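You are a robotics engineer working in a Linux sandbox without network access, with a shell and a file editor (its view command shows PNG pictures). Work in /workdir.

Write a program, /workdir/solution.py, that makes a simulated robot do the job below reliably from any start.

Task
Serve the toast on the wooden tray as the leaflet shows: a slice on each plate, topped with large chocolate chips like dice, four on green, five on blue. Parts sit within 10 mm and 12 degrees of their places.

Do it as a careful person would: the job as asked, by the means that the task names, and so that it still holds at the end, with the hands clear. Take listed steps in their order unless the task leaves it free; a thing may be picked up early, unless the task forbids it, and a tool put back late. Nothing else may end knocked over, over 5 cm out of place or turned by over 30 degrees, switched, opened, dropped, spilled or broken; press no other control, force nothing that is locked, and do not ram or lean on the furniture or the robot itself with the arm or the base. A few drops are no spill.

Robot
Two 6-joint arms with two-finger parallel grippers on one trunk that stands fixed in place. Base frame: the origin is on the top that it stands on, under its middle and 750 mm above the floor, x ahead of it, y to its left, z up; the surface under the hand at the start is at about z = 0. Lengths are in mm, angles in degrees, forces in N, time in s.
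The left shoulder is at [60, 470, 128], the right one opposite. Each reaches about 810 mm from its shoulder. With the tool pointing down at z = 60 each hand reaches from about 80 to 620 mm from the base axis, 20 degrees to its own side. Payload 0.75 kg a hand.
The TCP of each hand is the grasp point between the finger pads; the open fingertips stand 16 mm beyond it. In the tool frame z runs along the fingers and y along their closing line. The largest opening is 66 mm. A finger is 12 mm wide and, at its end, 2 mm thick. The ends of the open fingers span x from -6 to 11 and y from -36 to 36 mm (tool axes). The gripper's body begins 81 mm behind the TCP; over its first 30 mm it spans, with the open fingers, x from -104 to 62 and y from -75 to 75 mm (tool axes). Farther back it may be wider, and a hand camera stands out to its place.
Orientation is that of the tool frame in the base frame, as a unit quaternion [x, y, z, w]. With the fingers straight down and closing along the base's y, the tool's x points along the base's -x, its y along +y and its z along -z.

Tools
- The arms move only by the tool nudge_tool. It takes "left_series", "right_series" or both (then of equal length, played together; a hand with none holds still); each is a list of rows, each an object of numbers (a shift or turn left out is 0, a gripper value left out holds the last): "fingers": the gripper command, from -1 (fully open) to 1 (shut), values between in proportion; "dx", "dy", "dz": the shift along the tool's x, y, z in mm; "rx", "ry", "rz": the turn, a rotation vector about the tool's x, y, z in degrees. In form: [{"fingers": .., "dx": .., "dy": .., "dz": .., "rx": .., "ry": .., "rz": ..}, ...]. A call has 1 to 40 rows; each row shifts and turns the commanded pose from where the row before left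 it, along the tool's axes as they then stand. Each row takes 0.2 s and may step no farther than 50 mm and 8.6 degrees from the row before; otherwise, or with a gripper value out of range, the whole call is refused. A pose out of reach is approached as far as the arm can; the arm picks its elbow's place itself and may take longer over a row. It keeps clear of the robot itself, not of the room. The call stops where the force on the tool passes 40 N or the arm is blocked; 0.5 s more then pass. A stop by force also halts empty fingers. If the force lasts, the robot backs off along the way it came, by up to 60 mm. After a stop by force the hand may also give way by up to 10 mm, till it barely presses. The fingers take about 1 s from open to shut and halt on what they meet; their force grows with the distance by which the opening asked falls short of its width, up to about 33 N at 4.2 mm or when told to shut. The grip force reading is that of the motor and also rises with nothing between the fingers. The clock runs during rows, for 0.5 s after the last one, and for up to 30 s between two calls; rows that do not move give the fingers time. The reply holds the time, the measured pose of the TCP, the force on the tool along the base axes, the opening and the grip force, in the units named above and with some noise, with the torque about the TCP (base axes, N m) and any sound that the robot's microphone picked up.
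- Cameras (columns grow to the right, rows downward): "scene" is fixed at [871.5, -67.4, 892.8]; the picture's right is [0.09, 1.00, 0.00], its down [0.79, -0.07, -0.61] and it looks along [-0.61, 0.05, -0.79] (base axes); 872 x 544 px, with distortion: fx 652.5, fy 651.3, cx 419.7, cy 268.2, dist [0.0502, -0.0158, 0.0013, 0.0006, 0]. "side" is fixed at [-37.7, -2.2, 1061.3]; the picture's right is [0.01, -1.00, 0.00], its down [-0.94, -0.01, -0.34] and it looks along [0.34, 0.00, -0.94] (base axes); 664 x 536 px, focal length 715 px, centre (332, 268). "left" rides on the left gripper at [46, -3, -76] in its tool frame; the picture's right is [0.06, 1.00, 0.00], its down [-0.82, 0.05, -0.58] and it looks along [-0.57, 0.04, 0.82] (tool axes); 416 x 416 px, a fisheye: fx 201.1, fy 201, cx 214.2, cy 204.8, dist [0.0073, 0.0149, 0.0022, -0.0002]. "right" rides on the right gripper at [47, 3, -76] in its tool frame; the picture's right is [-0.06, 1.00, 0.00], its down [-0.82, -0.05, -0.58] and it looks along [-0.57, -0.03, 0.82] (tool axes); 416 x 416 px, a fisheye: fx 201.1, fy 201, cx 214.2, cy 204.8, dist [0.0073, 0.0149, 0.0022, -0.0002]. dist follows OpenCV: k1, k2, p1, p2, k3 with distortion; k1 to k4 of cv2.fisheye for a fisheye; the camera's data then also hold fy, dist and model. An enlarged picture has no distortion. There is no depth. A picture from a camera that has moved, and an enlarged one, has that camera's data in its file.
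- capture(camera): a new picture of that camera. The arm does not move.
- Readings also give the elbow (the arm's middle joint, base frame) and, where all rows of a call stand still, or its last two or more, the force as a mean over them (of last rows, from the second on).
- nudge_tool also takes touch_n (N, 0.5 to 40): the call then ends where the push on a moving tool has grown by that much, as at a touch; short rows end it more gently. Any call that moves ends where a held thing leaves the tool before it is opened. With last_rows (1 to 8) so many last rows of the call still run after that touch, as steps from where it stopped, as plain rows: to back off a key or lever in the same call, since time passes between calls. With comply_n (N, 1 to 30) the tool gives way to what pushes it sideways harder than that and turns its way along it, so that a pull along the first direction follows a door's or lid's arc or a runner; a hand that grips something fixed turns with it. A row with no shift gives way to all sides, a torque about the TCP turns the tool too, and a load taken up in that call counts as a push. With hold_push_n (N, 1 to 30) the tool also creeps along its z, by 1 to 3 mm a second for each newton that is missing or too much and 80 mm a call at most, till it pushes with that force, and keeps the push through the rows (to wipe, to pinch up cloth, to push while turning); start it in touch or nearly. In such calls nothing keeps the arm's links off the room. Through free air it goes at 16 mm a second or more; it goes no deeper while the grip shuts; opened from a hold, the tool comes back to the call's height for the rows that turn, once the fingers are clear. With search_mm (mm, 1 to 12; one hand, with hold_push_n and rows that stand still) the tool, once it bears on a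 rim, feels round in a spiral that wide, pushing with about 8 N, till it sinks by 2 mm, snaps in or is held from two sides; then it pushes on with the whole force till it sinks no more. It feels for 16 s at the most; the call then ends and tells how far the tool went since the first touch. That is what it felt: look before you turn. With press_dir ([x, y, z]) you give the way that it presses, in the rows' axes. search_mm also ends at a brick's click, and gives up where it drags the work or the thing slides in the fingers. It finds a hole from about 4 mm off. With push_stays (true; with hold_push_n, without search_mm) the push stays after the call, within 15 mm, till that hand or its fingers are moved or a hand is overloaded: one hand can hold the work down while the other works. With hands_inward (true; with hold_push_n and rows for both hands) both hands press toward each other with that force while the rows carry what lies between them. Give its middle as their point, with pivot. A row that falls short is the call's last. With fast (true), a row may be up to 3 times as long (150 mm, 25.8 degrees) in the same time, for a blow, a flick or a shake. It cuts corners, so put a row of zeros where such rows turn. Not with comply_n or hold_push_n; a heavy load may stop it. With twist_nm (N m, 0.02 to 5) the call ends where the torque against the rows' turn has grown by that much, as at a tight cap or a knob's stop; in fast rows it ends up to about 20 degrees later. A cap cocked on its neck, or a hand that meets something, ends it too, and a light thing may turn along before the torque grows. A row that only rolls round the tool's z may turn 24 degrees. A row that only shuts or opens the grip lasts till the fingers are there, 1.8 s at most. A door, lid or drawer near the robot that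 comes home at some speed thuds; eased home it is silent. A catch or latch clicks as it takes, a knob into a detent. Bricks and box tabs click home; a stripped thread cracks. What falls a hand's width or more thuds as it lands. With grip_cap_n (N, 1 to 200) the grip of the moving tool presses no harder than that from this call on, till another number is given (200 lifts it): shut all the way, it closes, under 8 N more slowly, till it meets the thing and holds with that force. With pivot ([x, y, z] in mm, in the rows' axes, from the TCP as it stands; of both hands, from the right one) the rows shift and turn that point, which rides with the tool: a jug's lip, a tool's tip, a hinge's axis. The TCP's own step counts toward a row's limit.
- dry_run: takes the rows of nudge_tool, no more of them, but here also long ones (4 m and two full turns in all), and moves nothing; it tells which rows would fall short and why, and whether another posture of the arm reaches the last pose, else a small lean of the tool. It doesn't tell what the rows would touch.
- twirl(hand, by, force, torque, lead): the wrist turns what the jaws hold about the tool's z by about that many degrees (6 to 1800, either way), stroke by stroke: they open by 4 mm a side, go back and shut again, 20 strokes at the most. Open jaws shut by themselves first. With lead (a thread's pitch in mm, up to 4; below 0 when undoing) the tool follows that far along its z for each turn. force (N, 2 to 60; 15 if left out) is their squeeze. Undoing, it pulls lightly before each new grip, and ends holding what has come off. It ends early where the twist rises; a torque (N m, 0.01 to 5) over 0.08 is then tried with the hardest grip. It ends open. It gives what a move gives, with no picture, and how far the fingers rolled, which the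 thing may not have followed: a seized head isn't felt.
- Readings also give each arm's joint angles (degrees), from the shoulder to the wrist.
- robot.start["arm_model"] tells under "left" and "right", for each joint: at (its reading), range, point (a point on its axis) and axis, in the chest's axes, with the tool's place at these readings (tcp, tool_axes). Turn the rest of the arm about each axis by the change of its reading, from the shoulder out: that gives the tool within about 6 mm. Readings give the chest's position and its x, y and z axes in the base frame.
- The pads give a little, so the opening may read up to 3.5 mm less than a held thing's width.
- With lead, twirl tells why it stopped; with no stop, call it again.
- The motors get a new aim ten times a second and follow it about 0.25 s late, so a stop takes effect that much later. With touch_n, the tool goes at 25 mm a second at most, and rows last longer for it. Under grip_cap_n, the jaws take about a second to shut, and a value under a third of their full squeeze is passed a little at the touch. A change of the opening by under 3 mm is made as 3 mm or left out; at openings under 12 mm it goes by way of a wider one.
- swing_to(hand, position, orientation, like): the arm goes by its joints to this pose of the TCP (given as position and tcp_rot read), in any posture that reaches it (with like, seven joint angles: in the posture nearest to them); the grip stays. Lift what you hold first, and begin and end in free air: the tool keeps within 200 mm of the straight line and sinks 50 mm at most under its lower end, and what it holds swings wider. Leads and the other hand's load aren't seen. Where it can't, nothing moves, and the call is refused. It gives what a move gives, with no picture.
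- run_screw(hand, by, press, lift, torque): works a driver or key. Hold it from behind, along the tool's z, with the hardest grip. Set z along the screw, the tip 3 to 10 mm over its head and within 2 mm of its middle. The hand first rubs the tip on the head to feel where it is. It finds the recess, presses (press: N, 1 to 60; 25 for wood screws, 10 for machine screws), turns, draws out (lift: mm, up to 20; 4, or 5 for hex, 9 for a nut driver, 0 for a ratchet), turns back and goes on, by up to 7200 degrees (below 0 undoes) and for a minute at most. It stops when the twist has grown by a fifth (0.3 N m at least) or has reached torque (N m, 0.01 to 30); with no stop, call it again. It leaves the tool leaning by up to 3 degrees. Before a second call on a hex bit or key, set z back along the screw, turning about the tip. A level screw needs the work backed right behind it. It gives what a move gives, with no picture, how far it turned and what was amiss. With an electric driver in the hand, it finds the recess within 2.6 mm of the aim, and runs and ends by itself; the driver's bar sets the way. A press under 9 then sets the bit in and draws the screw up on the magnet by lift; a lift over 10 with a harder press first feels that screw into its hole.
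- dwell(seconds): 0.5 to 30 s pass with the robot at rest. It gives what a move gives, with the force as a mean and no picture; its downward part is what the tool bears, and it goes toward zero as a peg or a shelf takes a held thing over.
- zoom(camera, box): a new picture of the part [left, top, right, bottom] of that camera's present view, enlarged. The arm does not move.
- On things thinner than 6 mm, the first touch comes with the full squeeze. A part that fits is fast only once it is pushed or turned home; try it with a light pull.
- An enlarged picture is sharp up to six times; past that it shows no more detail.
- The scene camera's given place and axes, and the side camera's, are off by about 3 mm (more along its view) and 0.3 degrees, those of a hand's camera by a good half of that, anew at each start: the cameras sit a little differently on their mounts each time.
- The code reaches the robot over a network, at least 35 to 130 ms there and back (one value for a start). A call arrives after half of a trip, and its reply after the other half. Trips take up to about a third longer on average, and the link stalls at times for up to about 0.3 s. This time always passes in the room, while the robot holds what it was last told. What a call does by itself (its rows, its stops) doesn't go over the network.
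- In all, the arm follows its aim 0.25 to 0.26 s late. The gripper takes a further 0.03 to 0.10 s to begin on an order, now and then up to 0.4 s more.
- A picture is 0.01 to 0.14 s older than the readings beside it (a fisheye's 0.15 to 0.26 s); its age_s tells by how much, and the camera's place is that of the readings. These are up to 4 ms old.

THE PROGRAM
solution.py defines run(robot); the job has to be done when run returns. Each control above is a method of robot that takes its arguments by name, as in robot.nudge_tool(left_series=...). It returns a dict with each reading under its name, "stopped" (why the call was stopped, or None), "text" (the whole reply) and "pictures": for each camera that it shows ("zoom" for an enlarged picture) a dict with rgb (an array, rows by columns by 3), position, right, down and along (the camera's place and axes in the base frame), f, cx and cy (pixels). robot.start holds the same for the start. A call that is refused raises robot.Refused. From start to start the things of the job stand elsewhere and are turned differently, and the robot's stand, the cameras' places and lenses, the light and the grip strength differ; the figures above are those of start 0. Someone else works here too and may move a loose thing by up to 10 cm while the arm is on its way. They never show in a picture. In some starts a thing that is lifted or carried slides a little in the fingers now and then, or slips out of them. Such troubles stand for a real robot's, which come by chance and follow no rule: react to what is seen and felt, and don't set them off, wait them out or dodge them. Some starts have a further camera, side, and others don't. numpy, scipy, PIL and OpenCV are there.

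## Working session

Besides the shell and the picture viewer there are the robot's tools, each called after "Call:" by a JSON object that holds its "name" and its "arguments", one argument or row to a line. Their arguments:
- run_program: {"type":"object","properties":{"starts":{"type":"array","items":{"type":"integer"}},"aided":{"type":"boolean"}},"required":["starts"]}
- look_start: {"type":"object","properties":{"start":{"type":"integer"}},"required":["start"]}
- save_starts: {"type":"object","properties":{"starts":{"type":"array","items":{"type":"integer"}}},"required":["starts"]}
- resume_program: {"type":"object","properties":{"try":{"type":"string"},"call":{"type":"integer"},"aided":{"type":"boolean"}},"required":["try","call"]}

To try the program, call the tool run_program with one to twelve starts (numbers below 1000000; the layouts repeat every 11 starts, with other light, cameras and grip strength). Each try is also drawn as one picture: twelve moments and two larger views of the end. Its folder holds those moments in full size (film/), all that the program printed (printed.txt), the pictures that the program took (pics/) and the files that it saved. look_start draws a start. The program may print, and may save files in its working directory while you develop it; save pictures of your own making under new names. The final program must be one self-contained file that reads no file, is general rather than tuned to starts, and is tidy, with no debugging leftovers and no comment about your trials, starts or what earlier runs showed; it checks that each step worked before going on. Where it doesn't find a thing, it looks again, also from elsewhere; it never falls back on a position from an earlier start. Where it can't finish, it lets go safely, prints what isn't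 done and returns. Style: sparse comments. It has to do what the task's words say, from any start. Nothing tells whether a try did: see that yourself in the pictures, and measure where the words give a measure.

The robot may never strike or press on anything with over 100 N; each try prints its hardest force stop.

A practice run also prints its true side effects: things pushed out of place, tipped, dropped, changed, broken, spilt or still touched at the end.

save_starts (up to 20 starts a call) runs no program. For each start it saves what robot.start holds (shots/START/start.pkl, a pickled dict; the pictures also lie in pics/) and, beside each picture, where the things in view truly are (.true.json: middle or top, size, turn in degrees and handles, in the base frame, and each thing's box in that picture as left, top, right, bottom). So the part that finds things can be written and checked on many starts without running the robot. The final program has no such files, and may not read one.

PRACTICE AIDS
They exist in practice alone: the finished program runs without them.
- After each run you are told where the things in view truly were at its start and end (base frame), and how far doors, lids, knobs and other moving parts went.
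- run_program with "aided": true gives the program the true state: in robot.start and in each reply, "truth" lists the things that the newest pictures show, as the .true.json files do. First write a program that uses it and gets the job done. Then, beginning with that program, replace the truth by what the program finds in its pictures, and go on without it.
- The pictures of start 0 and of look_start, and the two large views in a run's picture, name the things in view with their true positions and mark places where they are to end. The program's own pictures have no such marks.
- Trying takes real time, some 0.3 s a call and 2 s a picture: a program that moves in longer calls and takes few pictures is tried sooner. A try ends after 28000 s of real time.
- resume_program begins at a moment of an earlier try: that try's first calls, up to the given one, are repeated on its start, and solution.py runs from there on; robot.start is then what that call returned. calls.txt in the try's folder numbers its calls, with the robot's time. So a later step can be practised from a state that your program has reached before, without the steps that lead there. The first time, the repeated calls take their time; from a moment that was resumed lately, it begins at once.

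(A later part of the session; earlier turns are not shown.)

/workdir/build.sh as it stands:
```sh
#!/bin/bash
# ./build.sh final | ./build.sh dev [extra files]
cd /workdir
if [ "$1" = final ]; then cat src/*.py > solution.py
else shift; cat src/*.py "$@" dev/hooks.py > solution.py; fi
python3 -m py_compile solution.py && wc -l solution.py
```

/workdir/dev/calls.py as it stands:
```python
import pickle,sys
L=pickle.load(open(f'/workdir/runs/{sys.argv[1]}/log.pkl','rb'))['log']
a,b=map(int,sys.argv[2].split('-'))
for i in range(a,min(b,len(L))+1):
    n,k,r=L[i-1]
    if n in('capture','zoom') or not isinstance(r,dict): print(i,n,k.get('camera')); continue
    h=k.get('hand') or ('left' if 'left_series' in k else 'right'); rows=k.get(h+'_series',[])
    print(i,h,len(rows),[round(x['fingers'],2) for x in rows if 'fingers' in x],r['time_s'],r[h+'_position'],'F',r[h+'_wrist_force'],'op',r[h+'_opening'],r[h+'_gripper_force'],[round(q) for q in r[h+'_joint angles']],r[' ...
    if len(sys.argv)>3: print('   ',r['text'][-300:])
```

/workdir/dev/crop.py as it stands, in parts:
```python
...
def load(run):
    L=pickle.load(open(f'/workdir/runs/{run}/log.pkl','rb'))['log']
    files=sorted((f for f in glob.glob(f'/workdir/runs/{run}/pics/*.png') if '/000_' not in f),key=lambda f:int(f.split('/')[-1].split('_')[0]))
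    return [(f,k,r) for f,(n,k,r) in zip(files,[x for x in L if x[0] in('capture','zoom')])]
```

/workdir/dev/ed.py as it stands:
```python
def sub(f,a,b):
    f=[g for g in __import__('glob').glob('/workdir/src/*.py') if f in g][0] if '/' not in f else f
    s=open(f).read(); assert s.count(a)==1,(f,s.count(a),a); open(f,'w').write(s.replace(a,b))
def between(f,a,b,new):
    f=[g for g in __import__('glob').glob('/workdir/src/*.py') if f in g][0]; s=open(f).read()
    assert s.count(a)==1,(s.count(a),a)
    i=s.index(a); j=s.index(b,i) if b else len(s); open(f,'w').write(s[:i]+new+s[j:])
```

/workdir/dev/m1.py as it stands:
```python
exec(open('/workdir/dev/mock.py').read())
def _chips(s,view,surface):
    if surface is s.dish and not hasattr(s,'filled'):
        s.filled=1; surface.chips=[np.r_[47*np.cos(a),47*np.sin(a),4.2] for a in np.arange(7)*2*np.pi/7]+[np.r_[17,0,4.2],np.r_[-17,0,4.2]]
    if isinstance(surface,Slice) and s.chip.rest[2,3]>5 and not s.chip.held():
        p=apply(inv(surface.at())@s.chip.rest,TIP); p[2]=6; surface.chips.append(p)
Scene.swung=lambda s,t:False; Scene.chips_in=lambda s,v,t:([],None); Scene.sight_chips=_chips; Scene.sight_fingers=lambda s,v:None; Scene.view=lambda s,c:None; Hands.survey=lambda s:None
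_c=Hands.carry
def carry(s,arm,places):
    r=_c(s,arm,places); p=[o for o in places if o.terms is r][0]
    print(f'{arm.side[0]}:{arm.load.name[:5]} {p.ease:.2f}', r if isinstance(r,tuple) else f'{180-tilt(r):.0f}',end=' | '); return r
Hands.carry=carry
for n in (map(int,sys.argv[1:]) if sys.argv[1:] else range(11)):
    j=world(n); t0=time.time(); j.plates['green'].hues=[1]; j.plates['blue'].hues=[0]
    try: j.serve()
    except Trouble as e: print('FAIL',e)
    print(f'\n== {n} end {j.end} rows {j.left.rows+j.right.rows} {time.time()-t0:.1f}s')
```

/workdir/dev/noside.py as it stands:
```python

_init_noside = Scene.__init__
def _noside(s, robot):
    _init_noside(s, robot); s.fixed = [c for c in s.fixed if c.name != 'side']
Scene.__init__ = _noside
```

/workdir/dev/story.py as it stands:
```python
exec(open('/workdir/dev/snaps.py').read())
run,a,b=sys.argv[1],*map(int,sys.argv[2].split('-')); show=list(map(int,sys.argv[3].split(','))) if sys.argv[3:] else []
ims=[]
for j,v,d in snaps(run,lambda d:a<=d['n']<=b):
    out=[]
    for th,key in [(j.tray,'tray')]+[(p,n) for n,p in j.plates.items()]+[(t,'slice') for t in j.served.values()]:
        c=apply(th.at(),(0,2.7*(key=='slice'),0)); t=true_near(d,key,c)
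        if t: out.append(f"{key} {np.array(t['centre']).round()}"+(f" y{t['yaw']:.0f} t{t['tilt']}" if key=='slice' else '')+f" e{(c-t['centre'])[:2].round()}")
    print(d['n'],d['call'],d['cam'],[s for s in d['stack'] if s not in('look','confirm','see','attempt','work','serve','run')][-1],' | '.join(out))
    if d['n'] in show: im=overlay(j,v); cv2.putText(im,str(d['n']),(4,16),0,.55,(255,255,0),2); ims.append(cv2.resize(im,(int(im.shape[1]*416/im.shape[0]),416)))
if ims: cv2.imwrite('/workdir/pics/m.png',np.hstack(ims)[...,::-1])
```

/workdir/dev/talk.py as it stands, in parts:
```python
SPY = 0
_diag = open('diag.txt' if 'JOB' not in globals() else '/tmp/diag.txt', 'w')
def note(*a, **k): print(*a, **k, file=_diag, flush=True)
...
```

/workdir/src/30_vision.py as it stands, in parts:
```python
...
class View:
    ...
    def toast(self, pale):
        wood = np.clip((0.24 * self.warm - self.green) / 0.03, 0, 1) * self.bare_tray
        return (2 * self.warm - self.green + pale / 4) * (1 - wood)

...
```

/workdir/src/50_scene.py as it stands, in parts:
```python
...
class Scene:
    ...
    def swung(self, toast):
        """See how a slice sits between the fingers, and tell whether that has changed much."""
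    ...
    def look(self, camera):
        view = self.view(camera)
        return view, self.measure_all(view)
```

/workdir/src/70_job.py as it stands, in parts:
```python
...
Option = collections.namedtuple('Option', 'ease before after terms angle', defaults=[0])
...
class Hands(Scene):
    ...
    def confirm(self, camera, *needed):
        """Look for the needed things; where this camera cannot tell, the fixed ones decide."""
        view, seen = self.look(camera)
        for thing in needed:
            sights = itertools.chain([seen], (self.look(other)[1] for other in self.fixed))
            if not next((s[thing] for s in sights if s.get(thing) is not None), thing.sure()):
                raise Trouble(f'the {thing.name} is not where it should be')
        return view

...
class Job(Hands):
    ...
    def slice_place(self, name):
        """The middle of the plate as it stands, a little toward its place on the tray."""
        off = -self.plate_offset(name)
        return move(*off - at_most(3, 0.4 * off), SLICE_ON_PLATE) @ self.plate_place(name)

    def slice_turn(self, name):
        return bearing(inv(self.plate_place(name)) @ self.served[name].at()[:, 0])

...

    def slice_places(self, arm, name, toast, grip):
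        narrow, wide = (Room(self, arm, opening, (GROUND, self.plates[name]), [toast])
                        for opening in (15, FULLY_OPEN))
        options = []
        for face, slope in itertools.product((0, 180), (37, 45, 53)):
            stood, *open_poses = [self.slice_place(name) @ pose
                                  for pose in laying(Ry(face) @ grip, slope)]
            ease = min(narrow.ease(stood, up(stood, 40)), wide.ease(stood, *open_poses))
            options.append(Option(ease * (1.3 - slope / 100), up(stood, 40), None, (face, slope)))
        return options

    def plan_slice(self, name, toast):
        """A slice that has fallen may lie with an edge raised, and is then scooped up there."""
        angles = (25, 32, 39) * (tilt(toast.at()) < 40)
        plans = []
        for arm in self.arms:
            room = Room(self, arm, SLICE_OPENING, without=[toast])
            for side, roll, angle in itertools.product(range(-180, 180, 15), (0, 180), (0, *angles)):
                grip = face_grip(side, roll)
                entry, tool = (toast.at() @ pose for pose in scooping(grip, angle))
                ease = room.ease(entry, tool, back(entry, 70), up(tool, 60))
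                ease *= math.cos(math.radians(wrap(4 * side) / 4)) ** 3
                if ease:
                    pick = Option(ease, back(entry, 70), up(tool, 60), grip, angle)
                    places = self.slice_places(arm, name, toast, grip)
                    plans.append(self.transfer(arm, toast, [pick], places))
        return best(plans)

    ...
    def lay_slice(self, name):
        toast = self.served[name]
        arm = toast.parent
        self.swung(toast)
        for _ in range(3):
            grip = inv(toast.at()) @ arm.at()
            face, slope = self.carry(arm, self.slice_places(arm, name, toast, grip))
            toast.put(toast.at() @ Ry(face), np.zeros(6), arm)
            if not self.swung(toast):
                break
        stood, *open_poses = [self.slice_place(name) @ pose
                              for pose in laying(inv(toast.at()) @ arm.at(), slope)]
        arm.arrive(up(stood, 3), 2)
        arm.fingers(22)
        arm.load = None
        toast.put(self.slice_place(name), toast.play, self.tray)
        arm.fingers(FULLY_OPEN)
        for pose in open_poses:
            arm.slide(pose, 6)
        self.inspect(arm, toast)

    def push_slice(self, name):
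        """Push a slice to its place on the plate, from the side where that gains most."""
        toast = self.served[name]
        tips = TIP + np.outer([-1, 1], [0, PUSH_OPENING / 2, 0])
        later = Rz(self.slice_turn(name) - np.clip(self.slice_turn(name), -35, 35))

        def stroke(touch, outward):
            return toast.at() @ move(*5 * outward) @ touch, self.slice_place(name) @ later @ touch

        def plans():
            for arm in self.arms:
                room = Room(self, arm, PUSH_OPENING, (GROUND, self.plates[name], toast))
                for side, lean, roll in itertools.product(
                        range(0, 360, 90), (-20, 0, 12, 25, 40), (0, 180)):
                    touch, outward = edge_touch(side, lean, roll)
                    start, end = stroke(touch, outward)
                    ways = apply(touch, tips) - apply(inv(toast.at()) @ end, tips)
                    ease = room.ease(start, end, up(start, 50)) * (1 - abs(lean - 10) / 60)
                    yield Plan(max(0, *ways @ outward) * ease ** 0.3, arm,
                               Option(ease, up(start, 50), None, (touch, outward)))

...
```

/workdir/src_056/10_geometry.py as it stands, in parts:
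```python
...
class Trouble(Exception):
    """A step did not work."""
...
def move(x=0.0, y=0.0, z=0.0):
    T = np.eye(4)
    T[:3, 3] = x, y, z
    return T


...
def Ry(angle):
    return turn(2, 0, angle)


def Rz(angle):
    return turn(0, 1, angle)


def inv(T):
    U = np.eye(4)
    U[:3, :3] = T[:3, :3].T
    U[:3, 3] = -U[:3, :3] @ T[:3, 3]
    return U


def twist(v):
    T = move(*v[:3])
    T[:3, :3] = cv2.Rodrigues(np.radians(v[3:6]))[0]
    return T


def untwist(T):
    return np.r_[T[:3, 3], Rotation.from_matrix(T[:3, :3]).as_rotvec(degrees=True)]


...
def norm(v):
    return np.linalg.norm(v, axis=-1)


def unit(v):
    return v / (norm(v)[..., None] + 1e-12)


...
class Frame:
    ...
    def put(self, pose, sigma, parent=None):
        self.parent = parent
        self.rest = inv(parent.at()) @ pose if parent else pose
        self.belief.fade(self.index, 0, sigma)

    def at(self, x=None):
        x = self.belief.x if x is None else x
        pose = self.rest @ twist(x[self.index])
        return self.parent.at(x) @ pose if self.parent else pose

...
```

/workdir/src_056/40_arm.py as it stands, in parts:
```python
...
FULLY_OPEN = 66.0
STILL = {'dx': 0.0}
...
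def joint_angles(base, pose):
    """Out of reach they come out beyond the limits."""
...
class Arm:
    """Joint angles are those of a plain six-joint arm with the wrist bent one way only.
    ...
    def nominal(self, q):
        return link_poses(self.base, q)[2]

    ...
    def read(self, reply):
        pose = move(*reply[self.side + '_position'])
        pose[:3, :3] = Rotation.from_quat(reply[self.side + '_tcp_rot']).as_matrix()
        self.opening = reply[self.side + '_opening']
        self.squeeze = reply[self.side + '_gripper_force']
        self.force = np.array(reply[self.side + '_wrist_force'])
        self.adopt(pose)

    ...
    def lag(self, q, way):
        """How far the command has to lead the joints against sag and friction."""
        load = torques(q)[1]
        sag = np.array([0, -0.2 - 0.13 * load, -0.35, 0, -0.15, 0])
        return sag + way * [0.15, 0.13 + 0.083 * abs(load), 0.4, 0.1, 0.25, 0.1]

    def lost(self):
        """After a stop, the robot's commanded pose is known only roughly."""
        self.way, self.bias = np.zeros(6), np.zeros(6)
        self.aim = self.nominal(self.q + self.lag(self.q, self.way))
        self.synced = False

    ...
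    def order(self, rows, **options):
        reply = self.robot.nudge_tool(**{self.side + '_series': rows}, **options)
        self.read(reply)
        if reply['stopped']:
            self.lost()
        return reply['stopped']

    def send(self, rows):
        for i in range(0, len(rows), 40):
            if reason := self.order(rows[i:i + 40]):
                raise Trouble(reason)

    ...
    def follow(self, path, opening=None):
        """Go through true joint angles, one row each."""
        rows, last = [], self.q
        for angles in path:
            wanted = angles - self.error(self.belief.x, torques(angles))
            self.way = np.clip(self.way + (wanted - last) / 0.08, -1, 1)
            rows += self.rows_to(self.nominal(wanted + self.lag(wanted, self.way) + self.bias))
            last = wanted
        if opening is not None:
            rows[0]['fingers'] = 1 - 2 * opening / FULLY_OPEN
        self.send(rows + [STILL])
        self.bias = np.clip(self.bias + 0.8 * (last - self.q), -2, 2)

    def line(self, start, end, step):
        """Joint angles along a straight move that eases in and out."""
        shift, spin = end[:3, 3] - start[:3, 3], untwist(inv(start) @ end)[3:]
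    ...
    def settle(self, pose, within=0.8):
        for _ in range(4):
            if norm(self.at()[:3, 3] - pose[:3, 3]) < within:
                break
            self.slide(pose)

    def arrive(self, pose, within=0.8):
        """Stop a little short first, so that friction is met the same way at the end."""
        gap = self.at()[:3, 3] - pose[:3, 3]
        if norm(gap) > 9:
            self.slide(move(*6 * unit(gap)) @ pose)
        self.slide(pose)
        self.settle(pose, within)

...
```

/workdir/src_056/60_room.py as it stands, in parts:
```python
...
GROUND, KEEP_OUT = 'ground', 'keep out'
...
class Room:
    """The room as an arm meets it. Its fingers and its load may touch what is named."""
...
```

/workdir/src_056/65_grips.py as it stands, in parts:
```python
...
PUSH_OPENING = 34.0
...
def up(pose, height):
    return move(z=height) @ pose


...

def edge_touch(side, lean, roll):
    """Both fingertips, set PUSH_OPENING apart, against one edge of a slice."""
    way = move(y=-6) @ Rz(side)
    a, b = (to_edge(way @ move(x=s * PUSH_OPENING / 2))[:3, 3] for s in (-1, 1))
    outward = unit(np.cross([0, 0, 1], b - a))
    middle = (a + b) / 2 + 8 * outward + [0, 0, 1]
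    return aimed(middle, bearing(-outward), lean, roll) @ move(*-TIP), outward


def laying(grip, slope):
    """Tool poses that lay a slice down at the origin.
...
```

```bash
cd /workdir && cat > dev/lagstat.py <<'EOF'
exec(open('/workdir/dev/load.py').read())
R=[]
for f in sorted(sum((glob.glob(f'runs/{p}*/log.pkl') for p in sys.argv[1].split(',')),[])):
    aim={}
    for i,(n,k,r) in enumerate(pickle.load(open(f,'rb'))['log'],1):
        if not isinstance(r,dict) or r['pictures']: continue
        def P(p,q): T=move(*p); T[:3,:3]=Rotation.from_quat(q).as_matrix(); return T
        if n=='swing_to': aim[k['hand']]=P(k['position'],k['orientation']); continue
        s='left' if 'left_series' in k else 'right'; M=P(r[s+'_position'],r[s+'_tcp_rot'])
        if r['stopped']: aim[s]=M; continue
        if s not in aim: continue
        for w in k[s+'_series']: aim[s]=aim[s]@twist(np.array([w.get(c,0.) for c in ('dx','dy','dz','rx','ry','rz')]))
        d=untwist(inv(aim[s])@M); R.append((norm(d[:3]),norm(d[3:]),norm(r[s+'_wrist_force']),f[5:-8],i))
for c in range(3):
    print(np.percentile([r[c] for r in R],[50,90,99,99.9]),[(round(r[c]),r[3],r[4]) for r in sorted(R,key=lambda r:-r[c])[:10]])
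EOF
python3 dev/lagstat.py 046,047,048,049,050,056; cat /tmp/m1.txt | cut -c1-260
```

```text
[ 5.5 18.4 26.9 32.8] [(40, '056_start187', 436), (40, '056_start187', 433), (37, '056_start187', 387), (37, '056_start187', 462), (34, '056_start187', 411), (34, '056_start187', 432), (34, '056_start187', 412), (34, '056_start187', 506), (33, '056_start187', 470), (33, '056_start187', 255)]
[0.9 2.3 3.  3.5] [(4, '056_start187', 387), (4, '056_start187', 433), (4, '056_start187', 436), (4, '056_start187', 462), (4, '056_start187', 412), (4, '056_start187', 406), (4, '056_start187', 452), (4, '056_start187', 255), (4, '056_start187', 411), (4, '056_start187', 506)]
[ 2.6  5.3  8.4 14.6] [(26, '056_start187', 281), (24, '056_start187', 282), (20, '056_start187', 287), (19, '056_start187', 283), (18, '056_start187', 288), (18, '056_start187', 285), (17, '056_start187', 286), (17, '056_start187', 284), (15, '056_start187', 45), (15, '048_start45', 475)]
```

```bash
cd /workdir && python3 dev/calls.py 056_start187 269-296 | cut -c1-110;  python3 dev/calls.py 056_start187 428-438 | cut -c1-110; python3 dev/story.py 056_start187 59-63 | cut -c1-220
```

```text
269 left 21 [-1.0] 485.4 [301.0, 444.8, 299.6] F [1.6, -0.5, -1.4] op 66.1 0.1 [9, -20, 0, 97, -4, 104, 7] 
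270 left 25 [0.45] 491.3 [314.1, 149.8, 118.1] F [1.4, -1.2, 1.5] op 18.6 0.1 [39, -2, 0, 126, 53, 35, 6] 
271 capture left
272 left 9 [] 494.2 [312.2, 142.4, 47.5] F [-0.2, 0.0, 0.5] op 18.6 0.0 [40, 8, 0, 130, 79, 28, -23] 
273 left 3 [] 495.4 [313.3, 135.4, 40.4] F [-1.6, 1.4, 0.7] op 18.6 0.1 [40, 10, 0, 130, 82, 28, -26] 
274 left 2 [] 496.4 [314.7, 131.4, 34.4] F [-1.6, 2.3, 0.5] op 18.6 0.0 [41, 12, 0, 129, 82, 27, -26] 
275 capture left
276 left 2 [] 497.9 [315.1, 125.5, 30.6] F [-0.8, 1.4, 1.9] op 18.6 0.0 [41, 13, 0, 128, 85, 27, -30] 
277 left 3 [] 499.1 [317.3, 119.2, 23.9] F [-3.3, 2.8, 4.3] op 18.3 0.1 [42, 15, 0, 127, 87, 26, -30] 
278 left 2 [] 500.1 [319.4, 113.8, 23.4] F [-2.5, 5.0, 10.2] op 18.0 0.0 [43, 15, 0, 127, 89, 26, -32] 
279 left 2 [] 501.1 [319.7, 113.1, 23.5] F [-2.5, 5.5, 13.2] op 17.4 0.0 [43, 16, 0, 126, 90, 26, -32] 
280 left 2 [] 502.1 [319.6, 113.5, 23.0] F [2.3, -1.0, 14.6] op 16.5 0.1 [42, 16, 0, 126, 89, 26, -32] 
281 left 2 [] 503.1 [319.7, 113.6, 22.7] F [-1.7, 6.1, 25.0] op 16.5 0.1 [42, 16, 0, 126, 89, 26, -32] 
282 left 2 [] 504.1 [319.6, 113.8, 22.4] F [2.6, 1.2, 23.8] op 15.4 0.1 [42, 16, 0, 126, 89, 26, -32] 
283 left 2 [1.0] 505.2 [318.2, 115.0, 18.2] F [1.7, 1.0, 18.9] op 4.1 33.1 [42, 16, 0, 127, 89, 26, -32] 
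284 left 1 [] 506.0 [318.1, 114.9, 18.2] F [3.2, 0.5, 17.0] op 4.1 32.8 [42, 16, 0, 127, 89, 26, -32] 
285 left 1 [] 506.8 [318.0, 114.8, 18.2] F [3.6, 0.7, 17.6] op 4.1 32.7 [43, 16, 0, 127, 89, 26, -32] 
286 left 1 [] 507.6 [317.9, 114.8, 18.2] F [2.0, 1.7, 17.3] op 4.1 32.8 [43, 16, 0, 127, 89, 26, -32] 
287 left 3 [] 508.8 [319.4, 112.8, 17.5] F [-5.3, 4.9, 18.7] op 4.1 33.0 [42, 17, 0, 126, 87, 27, -32] 
288 left 2 [] 509.8 [319.9, 112.5, 17.4] F [-5.4, 2.4, 17.1] op 4.1 33.3 [42, 17, 0, 125, 86, 27, -31] 
289 left 2 [] 510.8 [322.4, 113.4, 17.4] F [-2.3, -3.0, 11.8] op 4.1 33.0 [42, 17, 0, 125, 87, 27, -31] 
290 left 2 [] 511.8 [328.3, 118.2, 18.2] F [0.2, -3.2, 9.1] op 4.1 32.9 [41, 17, 0, 125, 87, 27, -31] 
291 left 2 [] 512.8 [328.8, 119.2, 18.7] F [0.3, -3.6, 7.7] op 3.8 33.3 [41, 16, 0, 125, 86, 27, -31] 
292 left 2 [] 513.8 [329.3, 120.2, 19.0] F [-0.3, -3.0, 7.8] op 3.8 32.8 [41, 16, 0, 125, 85, 26, -29] 
293 left 2 [] 514.8 [329.3, 120.9, 20.1] F [-0.9, -2.3, 7.6] op 3.5 33.3 [41, 16, 0, 125, 85, 26, -29] 
294 left 2 [0.52] 516.0 [329.9, 121.0, 22.9] F [-1.1, -3.7, 11.9] op 14.8 0.1 [41, 16, 0, 125, 84, 26, -26] 
295 capture left
296 left 2 [1.0] 517.7 [331.3, 122.9, 20.9] F [-0.2, -1.3, 8.2] op 3.5 33.0 [41, 16, 0, 126, 84, 26, -28] 
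428 right 5 [] 749.3 [355.1, 87.2, 66.5] F [1.1, 0.2, 1.1] op 16.2 7.5 [60, 44, 0, 58, 8, 53, -20] 
429 right 2 [] 750.3 [356.3, 86.2, 60.6] F [0.8, 0.2, 1.7] op 16.2 7.0 [60, 44, 0, 58, 8, 53, -20] 
430 right 2 [] 751.4 [356.5, 84.9, 57.7] F [-1.8, -3.9, -0.3] op 16.2 6.8 [60, 44, 0, 58, 8, 53, -20] 
431 right 2 [] 752.4 [358.2, 86.7, 61.5] F [-2.3, -2.4, 0.0] op 16.2 6.2 [60, 44, 0, 57, 8, 54, -20] 
432 right 2 [] 753.4 [356.4, 84.0, 55.2] F [3.0, 4.3, -1.0] op 16.2 7.1 [60, 44, 0, 58, 8, 53, -20] 
433 right 2 [] 754.4 [356.1, 86.0, 58.7] F [0.0, 0.2, -1.3] op 16.2 7.2 [60, 44, 0, 58, 8, 53, -20] 
434 right 3 [] 755.6 [354.8, 86.7, 53.3] F [1.2, 0.2, 1.7] op 16.2 6.6 [60, 44, 0, 59, 8, 52, -20] 
435 right 2 [0.24] 756.9 [354.8, 86.7, 53.1] F [0.0, 0.4, 1.6] op 25.2 0.1 [60, 44, 0, 59, 8, 52, -20] 
436 right 5 [] 758.5 [353.5, 84.9, 81.0] F [0.7, 1.0, -2.3] op 25.2 0.0 [60, 43, 0, 56, 8, 57, -19] 
437 right 6 [-1.0] 760.3 [334.5, 42.4, 126.3] F [2.5, 3.5, 1.0] op 66.1 0.0 [62, 32, 0, 65, 0, 62, 0] 
438 capture right
59 268 left inspect tray [269.  19.   9.] e[ 3. -0.] | green [335.  46.  15.] e[ 5. -1.] | blue [196. -11.  15.] e[ 4. -0.] | slice [338.  44.  23.] y16 t177 e[ 5. -1.]
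60 271 left grip_plate tray [269.  19.   9.] e[ 3. -0.] | green [335.  46.  15.] e[ 4. -1.] | blue [196. -11.  15.] e[ 4. -0.] | slice [338.  44.  23.] y16 t177 e[ 3. -2.]
61 275 left grip_plate tray [269.  19.   9.] e[ 3. -0.] | green [335.  46.  15.] e[ 4. -1.] | blue [196. -11.  15.] e[ 4. -0.] | slice [338.  44.  23.] y16 t177 e[ 3. -2.]
62 295 left seat_plate tray [269.  14.   9.] e[3. 5.] | green [346.  47.  15.] e[2. 1.] | blue [196. -14.  15.] e[4. 2.] | slice [347.  45.  23.] y11 t177 e[-6. -3.]
63 308 left seat_plate tray [269.  15.   9.] e[ 5. -0.] | green [350.  48.  15.] e[ 0. -6.] | blue [196. -14.  15.] e[5. 0.] | slice [350.  45.  22.] y13 t177 e[ 0. -6.]
```

```bash
cd /workdir && cat /tmp/m1.txt | cut -c1-330; cat > /tmp/f1.py <<'EOF'
exec(open('/workdir/dev/load.py').read())
S={}
for f in sorted(sum((glob.glob(f'runs/{p}*/log.pkl') for p in '047,048,050,056'.split(',')),[])):
    aim={}; prev={}
    for i,(n,k,r) in enumerate(pickle.load(open(f,'rb'))['log'],1):
        if not isinstance(r,dict) or r['pictures']: continue
        def P(p,q): T=move(*p); T[:3,:3]=Rotation.from_quat(q).as_matrix(); return T
        if n=='swing_to': aim[k['hand']]=P(k['position'],k['orientation']); continue
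        s='left' if 'left_series' in k else 'right'; M=P(r[s+'_position'],r[s+'_tcp_rot']); B=move(60,470 if s=='left' else -470,128)
        if r['stopped']: aim.pop(s,0); continue
        if s not in aim: continue
        rows=k[s+'_series']
        for w in rows: aim[s]=aim[s]@twist(np.array([w.get(c,0.) for c in ('dx','dy','dz','rx','ry','rz')]))
        q=joint_angles(B,M)
        if s in prev and 'dz' in rows[0]: S.setdefault((f[5:-8],s),[]).append((q,q-prev[s],joint_angles(B,aim[s])-q,len(rows),norm(r[s+'_wrist_force'])))
        prev[s]=q
pickle.dump(S,open('/tmp/lag.pkl','wb'))
EOF
python3 /tmp/f1.py; cat > /tmp/f2.py <<'EOF'
exec(open('/workdir/dev/load.py').read()); np.set_printoptions(precision=3)
S=pickle.load(open('/tmp/lag.pkl','rb')); Z=np.zeros(6); O=np.ones(6)
for k,L in S.items(): S[k]=[(q,d,l,n,F,Arm.lag(None,q,Z),Arm.lag(None,q,O)-Arm.lag(None,q,Z)) for q,d,l,n,F in L]
K=[]
for k,L in S.items():
    row=[]
    for j in (0,1,2):
        M=[(x[5][j] if j else 1,np.sign(x[1][j])*x[6][j],x[2][j]) for x in L if x[3]<=6 and .15<abs(x[1][j])<6 and x[4]<5]; M=np.array(M)
        c=np.linalg.lstsq(M[:,:2],M[:,2],rcond=None)[0] if len(M)>12 else [np.nan]*2; row+=list(c)
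    K.append(row)
print(np.nanpercentile(K,[2,10,50,90,98],axis=0))
for g0,g1 in ((.8,0),(.6,.2),(.5,.3),(.4,.4),(.4,.2),(.3,.3),(.5,.15),(.3,.15)):
    E=[[] for _ in range(3)]
    for L in S.values():
        b=np.zeros(6); c=np.zeros(6)
        for q,d,l,n,F,sag,fr in L:
            if n>10: continue
            w=np.sign(d); ok=abs(d)>.12; e=(l-sag-w*fr*(1+c)-b)*ok
            b+=g0*e; c+=g1*e*w/fr
            for j in range(3):
                if ok[j] and n<=4 and F<5: E[j].append(e[j])
    print(g0,g1,[np.percentile(np.abs(e),[50,90]) for e in E])
EOF
python3 /tmp/f2.py
```

```text
[[-0.104  0.237  0.682  0.907  0.1    0.691]
 [-0.073  0.508  0.799  0.981  0.557  0.766]
 [-0.004  0.898  0.924  1.066  1.101  0.942]
 [ 0.066  1.133  1.049  1.151  1.873  1.274]
 [ 0.125  1.374  1.121  1.174  3.049  1.567]]
0.8 0 [array([0.093, 0.232]), array([0.105, 0.287]), array([0.156, 0.479])]
0.6 0.2 [array([0.087, 0.229]), array([0.108, 0.281]), array([0.16 , 0.464])]
0.5 0.3 [array([0.091, 0.24 ]), array([0.11 , 0.282]), array([0.16, 0.48])]
0.4 0.4 [array([0.092, 0.243]), array([0.109, 0.283]), array([0.157, 0.485])]
0.4 0.2 [array([0.082, 0.227]), array([0.109, 0.281]), array([0.157, 0.464])]
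0.3 0.3 [array([0.086, 0.23 ]), array([0.109, 0.28 ]), array([0.158, 0.472])]
0.5 0.15 [array([0.082, 0.223]), array([0.108, 0.28 ]), array([0.158, 0.452])]
0.3 0.15 [array([0.079, 0.218]), array([0.109, 0.279]), array([0.159, 0.456])]
```

```bash
cd /workdir && grep -o "[a-z]* misses \[.*\]" runs/0{46,48,49,50,56,57}*/diag.txt | sed 's#runs/##; s#/diag.txt##' | sort | uniq -c | sort -rn | head -30; cat /tmp/m1.txt | cut -c1-330
```

```text
     11 046_start33:side misses ['rack']
      6 048_start48:right misses ['slice']
      5 046_start40:right misses ['rack']
      5 046_start34:right misses ['rack']
      5 046_start34:left misses ['slice']
      4 049_start44:left misses ['slice']
      3 056_start167:scene misses ['tray', 'dish', 'green plate', 'rack']
      3 050_start55:side misses ['green plate']
      2 057_start75:right misses ['tray']
      2 057_start71:left misses ['tray']
      2 056_start143:left misses ['slice']
      2 050_start62:right misses ['rack']
      2 050_start61:right misses ['tray']
      2 050_start60:right misses ['rack']
      2 049_start51:right misses ['rack']
      2 049_start44:scene misses ['slice']
      2 048_start43:left misses ['blue plate']
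      2 046_start35:right misses ['tray']
      1 057_start75:scene misses ['green plate']
      1 057_start75:left misses ['tray', 'green plate']
      1 057_start71:right misses ['rack']
      1 057_start68:right misses ['rack']
      1 056_start55:right misses ['tray']
      1 056_start55:left misses ['blue plate']
      1 056_start168:right misses ['dish']
      1 056_start167:scene misses ['dish', 'green plate']
      1 056_start140:right misses ['rack']
      1 056_start132:left misses ['blue plate']
      1 056_start109:right misses ['tray']
      1 056_start109:left misses ['blue plate']
```

```bash
cd /workdir && cat > /tmp/e.py <<'EOF'
exec(open('/workdir/dev/ed.py').read())
sub('70_','''        for thing in needed:
            sights = itertools.chain([seen], (self.look(other)[1] for other in self.fixed))
''','''        sights = [seen]
        if seen.get(self.tray) is False or any(seen.get(thing) is None for thing in needed):
            sights += [self.look(other)[1] for other in self.fixed]
        for thing in needed:
''')
sub('40_','''        if reply['stopped']:
            self.lost()
        return reply['stopped']
''','''        reason = reply['stopped'] or 'out of reach' in reply['text'] and 'the arm has fallen short'
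        if reason:
            self.lost()
        return reason
''')
sub('40_','''        self.send(rows + [STILL])
        self.bias = np''','''        self.send(rows + [STILL])
        if norm(untwist(inv(self.nominal(last)) @ self.nominal(self.q))) > 35:
            self.lost()
            raise Trouble(f'the {self.side} arm has not got where it was sent')
        self.bias = np''')
sub('40_','''            if norm(self.at()[:3, 3] - pose[:3, 3]) < within:
                break
''','''            gap = (self.at() - pose)[:3, 3]
            if norm(gap) < within or self.force @ unit(gap) > 10:
                break
''')
sub('65_','''def edge_touch(side, lean, roll):
    """Both fingertips, set PUSH_OPENING apart, against one edge of a slice."""
    way = move(y=-6) @ Rz(side)
''','''def edge_touch(side, lever, lean, roll):
    """Both fingertips, set PUSH_OPENING apart, against one edge of a slice."""
    way = move(y=-6) @ Rz(side) @ move(lever)
''')
sub('70_','''        later = Rz(self.slice_turn(name) - np.clip(self.slice_turn(name), -35, 35))
''','''        turned = self.slice_turn(name)
        later = Rz(turned - np.clip(turned, -30, 30))
        lever = np.sign(turned) * np.clip(2 * abs(turned) - 8, 0, 17)
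''')
sub('70_','edge_touch(side, lean, roll)','edge_touch(side, lever, lean, roll)')
between('70_','    def slice_places(','    def plan_slice(','''    def slice_places(self, arm, name, toast, grip, yaws=(0,)):
        narrow, wide = (Room(self, arm, opening, (GROUND, self.plates[name]), [toast])
                        for opening in (15, FULLY_OPEN))
        options = []
        for face, slope, yaw in itertools.product((0, 180), (37, 45, 53), yaws):
            stood, *open_poses = [self.slice_place(name) @ Rz(yaw) @ pose
                                  for pose in laying(Ry(face) @ grip, slope)]
            ease = min(narrow.ease(stood, up(stood, 40)), wide.ease(stood, *open_poses))
            ease *= (1.3 - slope / 100) / (1 + yaw ** 2 / 10)
            options.append(Option(ease, up(stood, 40), None, (face, slope, yaw)))
        return options

''')
between('70_','''        self.swung(toast)
        for _ in range(3):''','        arm.arrive(up(stood, 3), 2)','''        self.swung(toast)
        for _ in range(3):
            # One that has swung may have to be laid askew, and pushed straight afterwards.
            grip, yaws = inv(toast.at()) @ arm.at(), range(-60, 61, 15)
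            face, slope, yaw = self.carry(arm, self.slice_places(arm, name, toast, grip, yaws))
            toast.put(toast.at() @ Ry(face), np.zeros(6), arm)
            if not self.swung(toast):
                break
        stood, *open_poses = [self.slice_place(name) @ Rz(yaw) @ pose
                              for pose in laying(inv(toast.at()) @ arm.at(), slope)]
''')
EOF
python3 /tmp/e.py; cat /tmp/m1.txt | cut -c1-330; ps aux | grep m1.py | head -3; cat dev/mock.py
```

```text
agent     8358  0.0  0.0   7696  3220 ?        S    01:21   0:00 timeout 570 python3 dev/m1.py
agent     8499  0.0  0.0   4320  2636 ?        S    01:22   0:00 grep m1.py
"""kinematic mock: perfect beliefs, no pictures"""
exec(open('/workdir/dev/load.py').read())
def _follow(a,path,opening=None,**k):
    a.q=np.array(path[-1]); a.weight=torques(a.q); a.rows+=len(path)
    if opening is not None: a.opening=opening
    m=min(map(joint_room,path))
    if m<-5: print('   joint limit',a.side,round(m),a.q)
def _fingers(a,opening,force=None): a.opening=opening or {200:3,5:9}.get(force,14); a.squeeze=3
Arm.force=np.zeros(3); Arm.relax=lambda a:None; Arm.hold=lambda a:3; Arm.follow=_follow; Arm.fingers=_fingers; Arm.sync=lambda a:None; Arm.rows=0
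Scene.look=lambda s,c:(None,{t:True for t in s.things})
LAY=[((255,17,22),(122,290),(201,-276),(373,320,-109),(482,-259),(473,85)),((281,12,83),(158,305),(148,-307),(377,327,-94),(531,-251),(473,142)),((287,28,177),(172,271),(150,-197),(400,239,-90),(497,-375),(538,-11)),((260,-45,4),(208,301),(278,-294),(426,239,-122),(478,-271),(545,60)),((273,-42,-170),(206,325),(242,-360),(424,167,-104),(457,-321),(522,0)),((269,9,-15),(179,287),(166,-261),(438,263,-106),(439,-389),(520,-14)),((274,-12,1),(163,277),(263,-298),(457,202,-94),(481,-380),(537,-28)),((286,20,174),(214,306),(147,-254),(403,265,-84),(448,-286),(527,82)),((245,0,-90),(18,178),(123,-274),(360,281,-94),(362,-290),(476,28)),((242,9,90),(222,350),(62,-269),(398,302,-85),(379,-348),(480,25)),((266,-14,21),(173,266),(243,-429),(433,266,-107),(501,-343),(535,15))]
def world(n):
    j=Job(Shot(n)); L=LAY[n%11]
    for th,c,dy in zip((j.tray,j.plates['green'],j.plates['blue'],j.rack,j.dish,j.leaflet),L,(0,0,0,90,0,0)):
        th.put(move(*c[:2])@Rz((c+(0,))[2]+dy),np.zeros(6)); th.known=True
    for a in j.arms:
        (x,y,z),h,l=REST; a.follow([a.joints(aimed((x,y*a.sign,z),h,l))])
    return j
Arm.order=Arm.send=lambda *a,**k:None
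```

```bash
cd /workdir && sed -i 's/aimed((x,y\*a.sign,z),h,l)/aimed((x,y*a.sign,z),h*a.sign,l)/' dev/mock.py && pkill -f m1.py; (timeout 900 python3 -u dev/m1.py > /tmp/m1.txt 2>&1 &) ; ./build.sh dev dev/talk.py dev/noside.py dev/xswing.py dev/snap.py
```

```text
2227 solution.py
```

Call:
{"name": "run_program", "arguments": {
  "starts": [65,66,67,75,76],
  "aided": true
}}

```text
start 65: the program ran to its end; ended at 761 s after 341 calls; force stops 0; side effects: none; picture: runs/058_start65/film.png
truly, at the start (base frame, mm): wooden tray middle [266.0, -14.0, 9.0], turned 21.0 degrees; green plate middle [173.0, 266.0, 10.0], turned -68.0 degrees; toast slice middle [408.0, 273.0, 67.0], turned -107.0 degrees; large chocolate chip middle [487.0, -388.0, 10.0], turned -119.0 degrees; large chocolate chip middle [527.0, -382.0, 10.0], turned -72.0 degrees; large chocolate chip middle [548.0, -347.0, 10.0], turned -25.0 degrees; large chocolate chip middle [534.0, -309.0, 10.0], turned 22.0 degrees; blue plate middle [243.0, -429.0, 10.0], turned -146.0 degrees; toast slice middle [458.0, 258.0, 67.0], turned -107.0 degrees; large chocolate chip middle [495.0, -296.0, 10.0], turned 69.0 degrees; large chocolate chip middle [461.0, -319.0, 10.0], turned 116.0 degrees; large chocolate chip middle [457.0, -360.0, 10.0], turned 163.0 degrees; large chocolate chip middle [507.0, -358.0, 10.0], turned -150.0 degrees; large chocolate chip middle [494.0, -327.0, 10.0], turned -103.0 degrees; wooden toast stand middle [433.0, 266.0, 28.0], turned -107.0 degrees; wide yellow dish middle [501.0, -343.0, 16.0], turned -119.0 degrees
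truly, at the end (base frame, mm): wooden tray middle [266.0, -14.0, 9.0], turned 21.0 degrees; green plate middle [351.0, 22.0, 15.0], turned -57.0 degrees; toast slice middle [352.0, 20.0, 23.0], turned 29.0 degrees; large chocolate chip middle [487.0, -388.0, 10.0], turned -119.0 degrees; large chocolate chip middle [527.0, -382.0, 10.0], turned -72.0 degrees; large chocolate chip middle [548.0, -347.0, 10.0], turned -25.0 degrees; large chocolate chip middle [534.0, -309.0, 10.0], turned 22.0 degrees; blue plate middle [191.0, -41.0, 15.0], turned 85.0 degrees; toast slice middle [457.0, 258.0, 67.0], turned -107.0 degrees; large chocolate chip middle [495.0, -296.0, 10.0], turned 69.0 degrees; large chocolate chip middle [461.0, -319.0, 10.0], turned 116.0 degrees; large chocolate chip middle [457.0, -360.0, 10.0], turned 163.0 degrees; large chocolate chip middle [507.0, -358.0, 10.0], turned -150.0 degrees; large chocolate chip middle [494.0, -327.0, 10.0], turned -103.0 degrees; wooden toast stand middle [433.0, 266.0, 28.0], turned -107.0 degrees; wide yellow dish middle [501.0, -343.0, 16.0], turned -119.0 degrees
SWING [ -7.  12. -33.]
green plate on the tray: the green plate cannot be reached; looking again
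green plate on the tray: the green plate cannot be reached; looking again
green plate on the tray: the green plate cannot be reached; looking again
green plate on the tray: the green plate cannot be reached; looking again
green plate on the tray: the green plate cannot be reached; looking again
green plate on the tray: the green plate cannot be reached; looking again
green plate on the tray: the green plate cannot be reached; looking again
green plate on the tray: the green plate cannot be reached; looking again
green plate on the tray: the green plate cannot be reached; looking again
Stopped: no success with: green plate on the tray
Not done: green plate on the tray, slice on the green plate, slice on the blue plate
calls 341 pics 78 time 760.5

start 66: the program ran to its end; ended at 593 s after 264 calls; force stops 0; side effects: none; picture: runs/058_start66/film.png
truly, at the start (base frame, mm): wooden tray middle [255.0, 17.0, 9.0], turned 22.0 degrees; green plate middle [122.0, 290.0, 10.0], turned 72.0 degrees; toast slice middle [349.0, 329.0, 67.0], turned -109.0 degrees; large chocolate chip middle [478.0, -306.0, 10.0], turned -107.0 degrees; large chocolate chip middle [516.0, -292.0, 10.0], turned -60.0 degrees; large chocolate chip middle [529.0, -254.0, 10.0], turned -13.0 degrees; large chocolate chip middle [507.0, -219.0, 10.0], turned 34.0 degrees; blue plate middle [201.0, -276.0, 10.0], turned 52.0 degrees; toast slice middle [398.0, 312.0, 67.0], turned -109.0 degrees; large chocolate chip middle [466.0, -215.0, 10.0], turned 81.0 degrees; large chocolate chip middle [438.0, -244.0, 10.0], turned 128.0 degrees; large chocolate chip middle [443.0, -285.0, 10.0], turned 175.0 degrees; large chocolate chip middle [492.0, -273.0,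 10.0], turned -138.0 degrees; large chocolate chip middle [472.0, -246.0, 10.0], turned -91.0 degrees; leaflet middle [569.0, 83.0, 133.0], turned -91.0 degrees; wooden toast stand middle [373.0, 320.0, 28.0], turned -109.0 degrees
truly, at the end (base frame, mm): wooden tray middle [255.0, 17.0, 9.0], turned 22.0 degrees; green plate middle [332.0, 49.0, 15.0], turned 73.0 degrees; toast slice middle [185.0, -16.0, 23.0], turned -148.0 degrees; large chocolate chip middle [478.0, -306.0, 10.0], turned -107.0 degrees; large chocolate chip middle [516.0, -292.0, 10.0], turned -60.0 degrees; large chocolate chip middle [529.0, -254.0, 10.0], turned -13.0 degrees; large chocolate chip middle [507.0, -219.0, 10.0], turned 34.0 degrees; blue plate middle [181.0, -11.0, 15.0], turned 62.0 degrees; toast slice middle [332.0, 45.0, 23.0], turned 16.0 degrees; large chocolate chip middle [466.0, -215.0, 10.0], turned 81.0 degrees; large chocolate chip middle [438.0, -244.0, 10.0], turned 128.0 degrees; large chocolate chip middle [443.0, -285.0, 10.0], turned 175.0 degrees; large chocolate chip middle [492.0, -273.0, 10.0], turned -138.0 degrees; large chocolate chip middle [472.0, -246.0, 10.0], turned -91.0 degrees; wooden toast stand middle [373.0, 320.0, 28.0], turned -109.0 degrees; wide yellow dish middle [482.0, -259.0, 16.0], turned -107.0 degrees
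SWING [ -2. -12. -14.]
SWING [-19.  12. -38.]
STOPPED 163 stopped in row 10 (left hand): the held thing left the tool; the commanded pose is now the measured one
slice on the blue plate: stopped in row 10 (left hand): the held thing left the tool; the commanded pose is now the measured one; looking again
SWING [-16.  26. -68.]
The toast is served.
calls 264 pics 59 time 593.2

start 67: the program ran to its end; ended at 557 s after 277 calls; force stops 0; side effects: none; picture: runs/058_start67/film.png
truly, at the start (base frame, mm): wooden tray middle [281.0, 12.0, 9.0], turned 83.0 degrees; green plate middle [158.0, 305.0, 10.0], turned 86.0 degrees; toast slice middle [351.0, 328.0, 67.0], turned -94.0 degrees; large chocolate chip middle [567.0, -281.0, 10.0], turned -52.0 degrees; large chocolate chip middle [578.0, -242.0, 10.0], turned -5.0 degrees; large chocolate chip middle [553.0, -209.0, 10.0], turned 42.0 degrees; large chocolate chip middle [512.0, -208.0, 10.0], turned 89.0 degrees; blue plate middle [148.0, -307.0, 10.0], turned -19.0 degrees; toast slice middle [403.0, 325.0, 67.0], turned -94.0 degrees; large chocolate chip middle [486.0, -239.0, 10.0], turned 136.0 degrees; large chocolate chip middle [494.0, -279.0, 10.0], turned -177.0 degrees; large chocolate chip middle [530.0, -298.0, 10.0], turned -130.0 degrees; large chocolate chip middle [548.0, -251.0, 10.0], turned -83.0 degrees; large chocolate chip middle [514.0, -251.0, 10.0], turned -36.0 degrees; wide yellow dish middle [531.0, -251.0, 16.0], turned -52.0 degrees; leaflet middle [569.0, 142.0, 133.0], turned -92.0 degrees
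truly, at the end (base frame, mm): wooden tray middle [280.0, 11.0, 9.0], turned 83.0 degrees; green plate middle [301.0, 91.0, 15.0], turned -120.0 degrees; toast slice middle [350.0, 328.0, 67.0], turned -94.0 degrees; large chocolate chip middle [567.0, -281.0, 10.0], turned -52.0 degrees; large chocolate chip middle [578.0, -242.0, 10.0], turned -5.0 degrees; large chocolate chip middle [553.0, -209.0, 10.0], turned 42.0 degrees; large chocolate chip middle [512.0, -208.0, 10.0], turned 89.0 degrees; blue plate middle [270.0, -68.0, 15.0], turned 45.0 degrees; toast slice middle [303.0, 90.0, 23.0], turned -87.0 degrees; large chocolate chip middle [486.0, -239.0, 10.0], turned 136.0 degrees; large chocolate chip middle [494.0, -279.0, 10.0], turned -177.0 degrees; large chocolate chip middle [530.0, -298.0, 10.0], turned -130.0 degrees; large chocolate chip middle [548.0, -251.0, 10.0], turned -83.0 degrees; large chocolate chip middle [514.0, -251.0, 10.0], turned -36.0 degrees; wooden toast stand middle [376.0, 326.0, 28.0], turned -94.0 degrees; wide yellow dish middle [531.0, -251.0, 16.0], turned -52.0 degrees
SWING [-20.   8. -39.]
green plate on the tray: the green plate cannot be reached; looking again
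green plate on the tray: the green plate cannot be reached; looking again
green plate on the tray: the green plate cannot be reached; looking again
green plate on the tray: the green plate cannot be reached; looking again
green plate on the tray: the green plate cannot be reached; looking again
green plate on the tray: the green plate cannot be reached; looking again
green plate on the tray: the green plate cannot be reached; looking again
green plate on the tray: the green plate cannot be reached; looking again
green plate on the tray: the green plate cannot be reached; looking again
Stopped: no success with: green plate on the tray
Not done: green plate on the tray, slice on the green plate, slice on the blue plate
calls 277 pics 67 time 557.3

start 75: the program ran to its end; ended at 576 s after 245 calls; force stops 0; side effects: none; picture: runs/058_start75/film.png
truly, at the start (base frame, mm): wooden tray middle [242.0, 9.0, 9.0], turned 90.0 degrees; green plate middle [222.0, 350.0, 10.0], turned -117.0 degrees; toast slice middle [372.0, 300.0, 67.0], turned -85.0 degrees; large chocolate chip middle [403.0, -388.0, 10.0], turned -70.0 degrees; large chocolate chip middle [426.0, -354.0, 10.0], turned -23.0 degrees; large chocolate chip middle [413.0, -315.0, 10.0], turned 24.0 degrees; large chocolate chip middle [375.0, -301.0, 10.0], turned 71.0 degrees; blue plate middle [62.0, -269.0, 10.0], turned 97.0 degrees; toast slice middle [424.0, 304.0, 67.0], turned -85.0 degrees; large chocolate chip middle [340.0, -322.0, 10.0], turned 118.0 degrees; large chocolate chip middle [334.0, -362.0, 10.0], turned 165.0 degrees; large chocolate chip middle [362.0, -392.0, 10.0], turned -148.0 degrees; large chocolate chip middle [395.0, -353.0, 10.0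], turned -101.0 degrees; large chocolate chip middle [363.0, -343.0, 10.0], turned -54.0 degrees; wooden toast stand middle [398.0, 302.0, 28.0], turned -85.0 degrees; wide yellow dish middle [379.0, -348.0, 16.0], turned -70.0 degrees
truly, at the end (base frame, mm): wooden tray middle [228.0, 34.0, 9.0], turned 91.0 degrees; green plate middle [227.0, 114.0, 15.0], turned -70.0 degrees; toast slice middle [372.0, 300.0, 67.0], turned -85.0 degrees; large chocolate chip middle [403.0, -388.0, 10.0], turned -70.0 degrees; large chocolate chip middle [426.0, -354.0, 10.0], turned -23.0 degrees; large chocolate chip middle [413.0, -315.0, 10.0], turned 24.0 degrees; large chocolate chip middle [375.0, -301.0, 10.0], turned 71.0 degrees; blue plate middle [228.0, -45.0, 15.0], turned 59.0 degrees; toast slice middle [228.0, 116.0, 23.0], turned 78.0 degrees; large chocolate chip middle [340.0, -322.0, 10.0], turned 118.0 degrees; large chocolate chip middle [334.0, -362.0, 10.0], turned 165.0 degrees; large chocolate chip middle [362.0, -392.0, 10.0], turned -148.0 degrees; large chocolate chip middle [395.0, -353.0, 10.0], turned -101.0 degrees; large chocolate chip middle [363.0, -343.0, 10.0], turned -54.0 degrees; wide yellow dish middle [379.0, -348.0, 16.0], turned -70.0 degrees; wooden toast stand middle [398.0, 302.0, 28.0], turned -85.0 degrees
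SWING [19. -2. 44.]
green plate on the tray: the slice has moved; looking again
Stopped: not found: green plate
Not done: green plate on the tray, blue plate on the tray, slice on the green plate, slice on the blue plate
calls 245 pics 61 time 575.5

start 76: the program ran to its end; ended at 481 s after 234 calls; force stops 0; side effects: none; picture: runs/058_start76/film.png
truly, at the start (base frame, mm): wooden tray middle [266.0, -14.0, 9.0], turned 21.0 degrees; green plate middle [173.0, 266.0, 10.0], turned -68.0 degrees; toast slice middle [408.0, 273.0, 67.0], turned -107.0 degrees; large chocolate chip middle [487.0, -388.0, 10.0], turned -119.0 degrees; large chocolate chip middle [527.0, -382.0, 10.0], turned -72.0 degrees; large chocolate chip middle [548.0, -347.0, 10.0], turned -25.0 degrees; large chocolate chip middle [534.0, -309.0, 10.0], turned 22.0 degrees; blue plate middle [243.0, -429.0, 10.0], turned -146.0 degrees; toast slice middle [458.0, 258.0, 67.0], turned -107.0 degrees; large chocolate chip middle [495.0, -296.0, 10.0], turned 69.0 degrees; large chocolate chip middle [461.0, -319.0, 10.0], turned 116.0 degrees; large chocolate chip middle [457.0, -360.0, 10.0], turned 163.0 degrees; large chocolate chip middle [507.0, -359.0, 10.0], turned -150.0 degrees; large chocolate chip middle [494.0, -328.0, 10.0], turned -103.0 degrees; wooden toast stand middle [433.0, 266.0, 28.0], turned -107.0 degrees; wide yellow dish middle [501.0, -343.0, 16.0], turned -119.0 degrees
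truly, at the end (base frame, mm): wooden tray middle [266.0, -13.0, 9.0], turned 21.0 degrees; green plate middle [342.0, 16.0, 15.0], turned -75.0 degrees; toast slice middle [343.0, 11.0, 23.0], turned 18.0 degrees; large chocolate chip middle [487.0, -388.0, 10.0], turned -119.0 degrees; large chocolate chip middle [527.0, -382.0, 10.0], turned -72.0 degrees; large chocolate chip middle [548.0, -347.0, 10.0], turned -25.0 degrees; large chocolate chip middle [534.0, -309.0, 10.0], turned 22.0 degrees; blue plate middle [192.0, -41.0, 15.0], turned 82.0 degrees; toast slice middle [196.0, -47.0, 23.0], turned -153.0 degrees; large chocolate chip middle [495.0, -296.0, 10.0], turned 69.0 degrees; large chocolate chip middle [461.0, -319.0, 10.0], turned 116.0 degrees; large chocolate chip middle [457.0, -360.0, 10.0], turned 163.0 degrees; large chocolate chip middle [507.0, -359.0, 10.0], turned -150.0 degrees; large chocolate chip middle [494.0, -328.0, 10.0], turned -103.0 degrees; wide yellow dish middle [501.0, -343.0, 16.0], turned -119.0 degrees; wooden toast stand middle [433.0, 266.0, 28.0], turned -107.0 degrees
SWING [-14.  21. -50.]
SWING [-10.   3. -29.]
The toast is served.
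calls 234 pics 55 time 481.1
```

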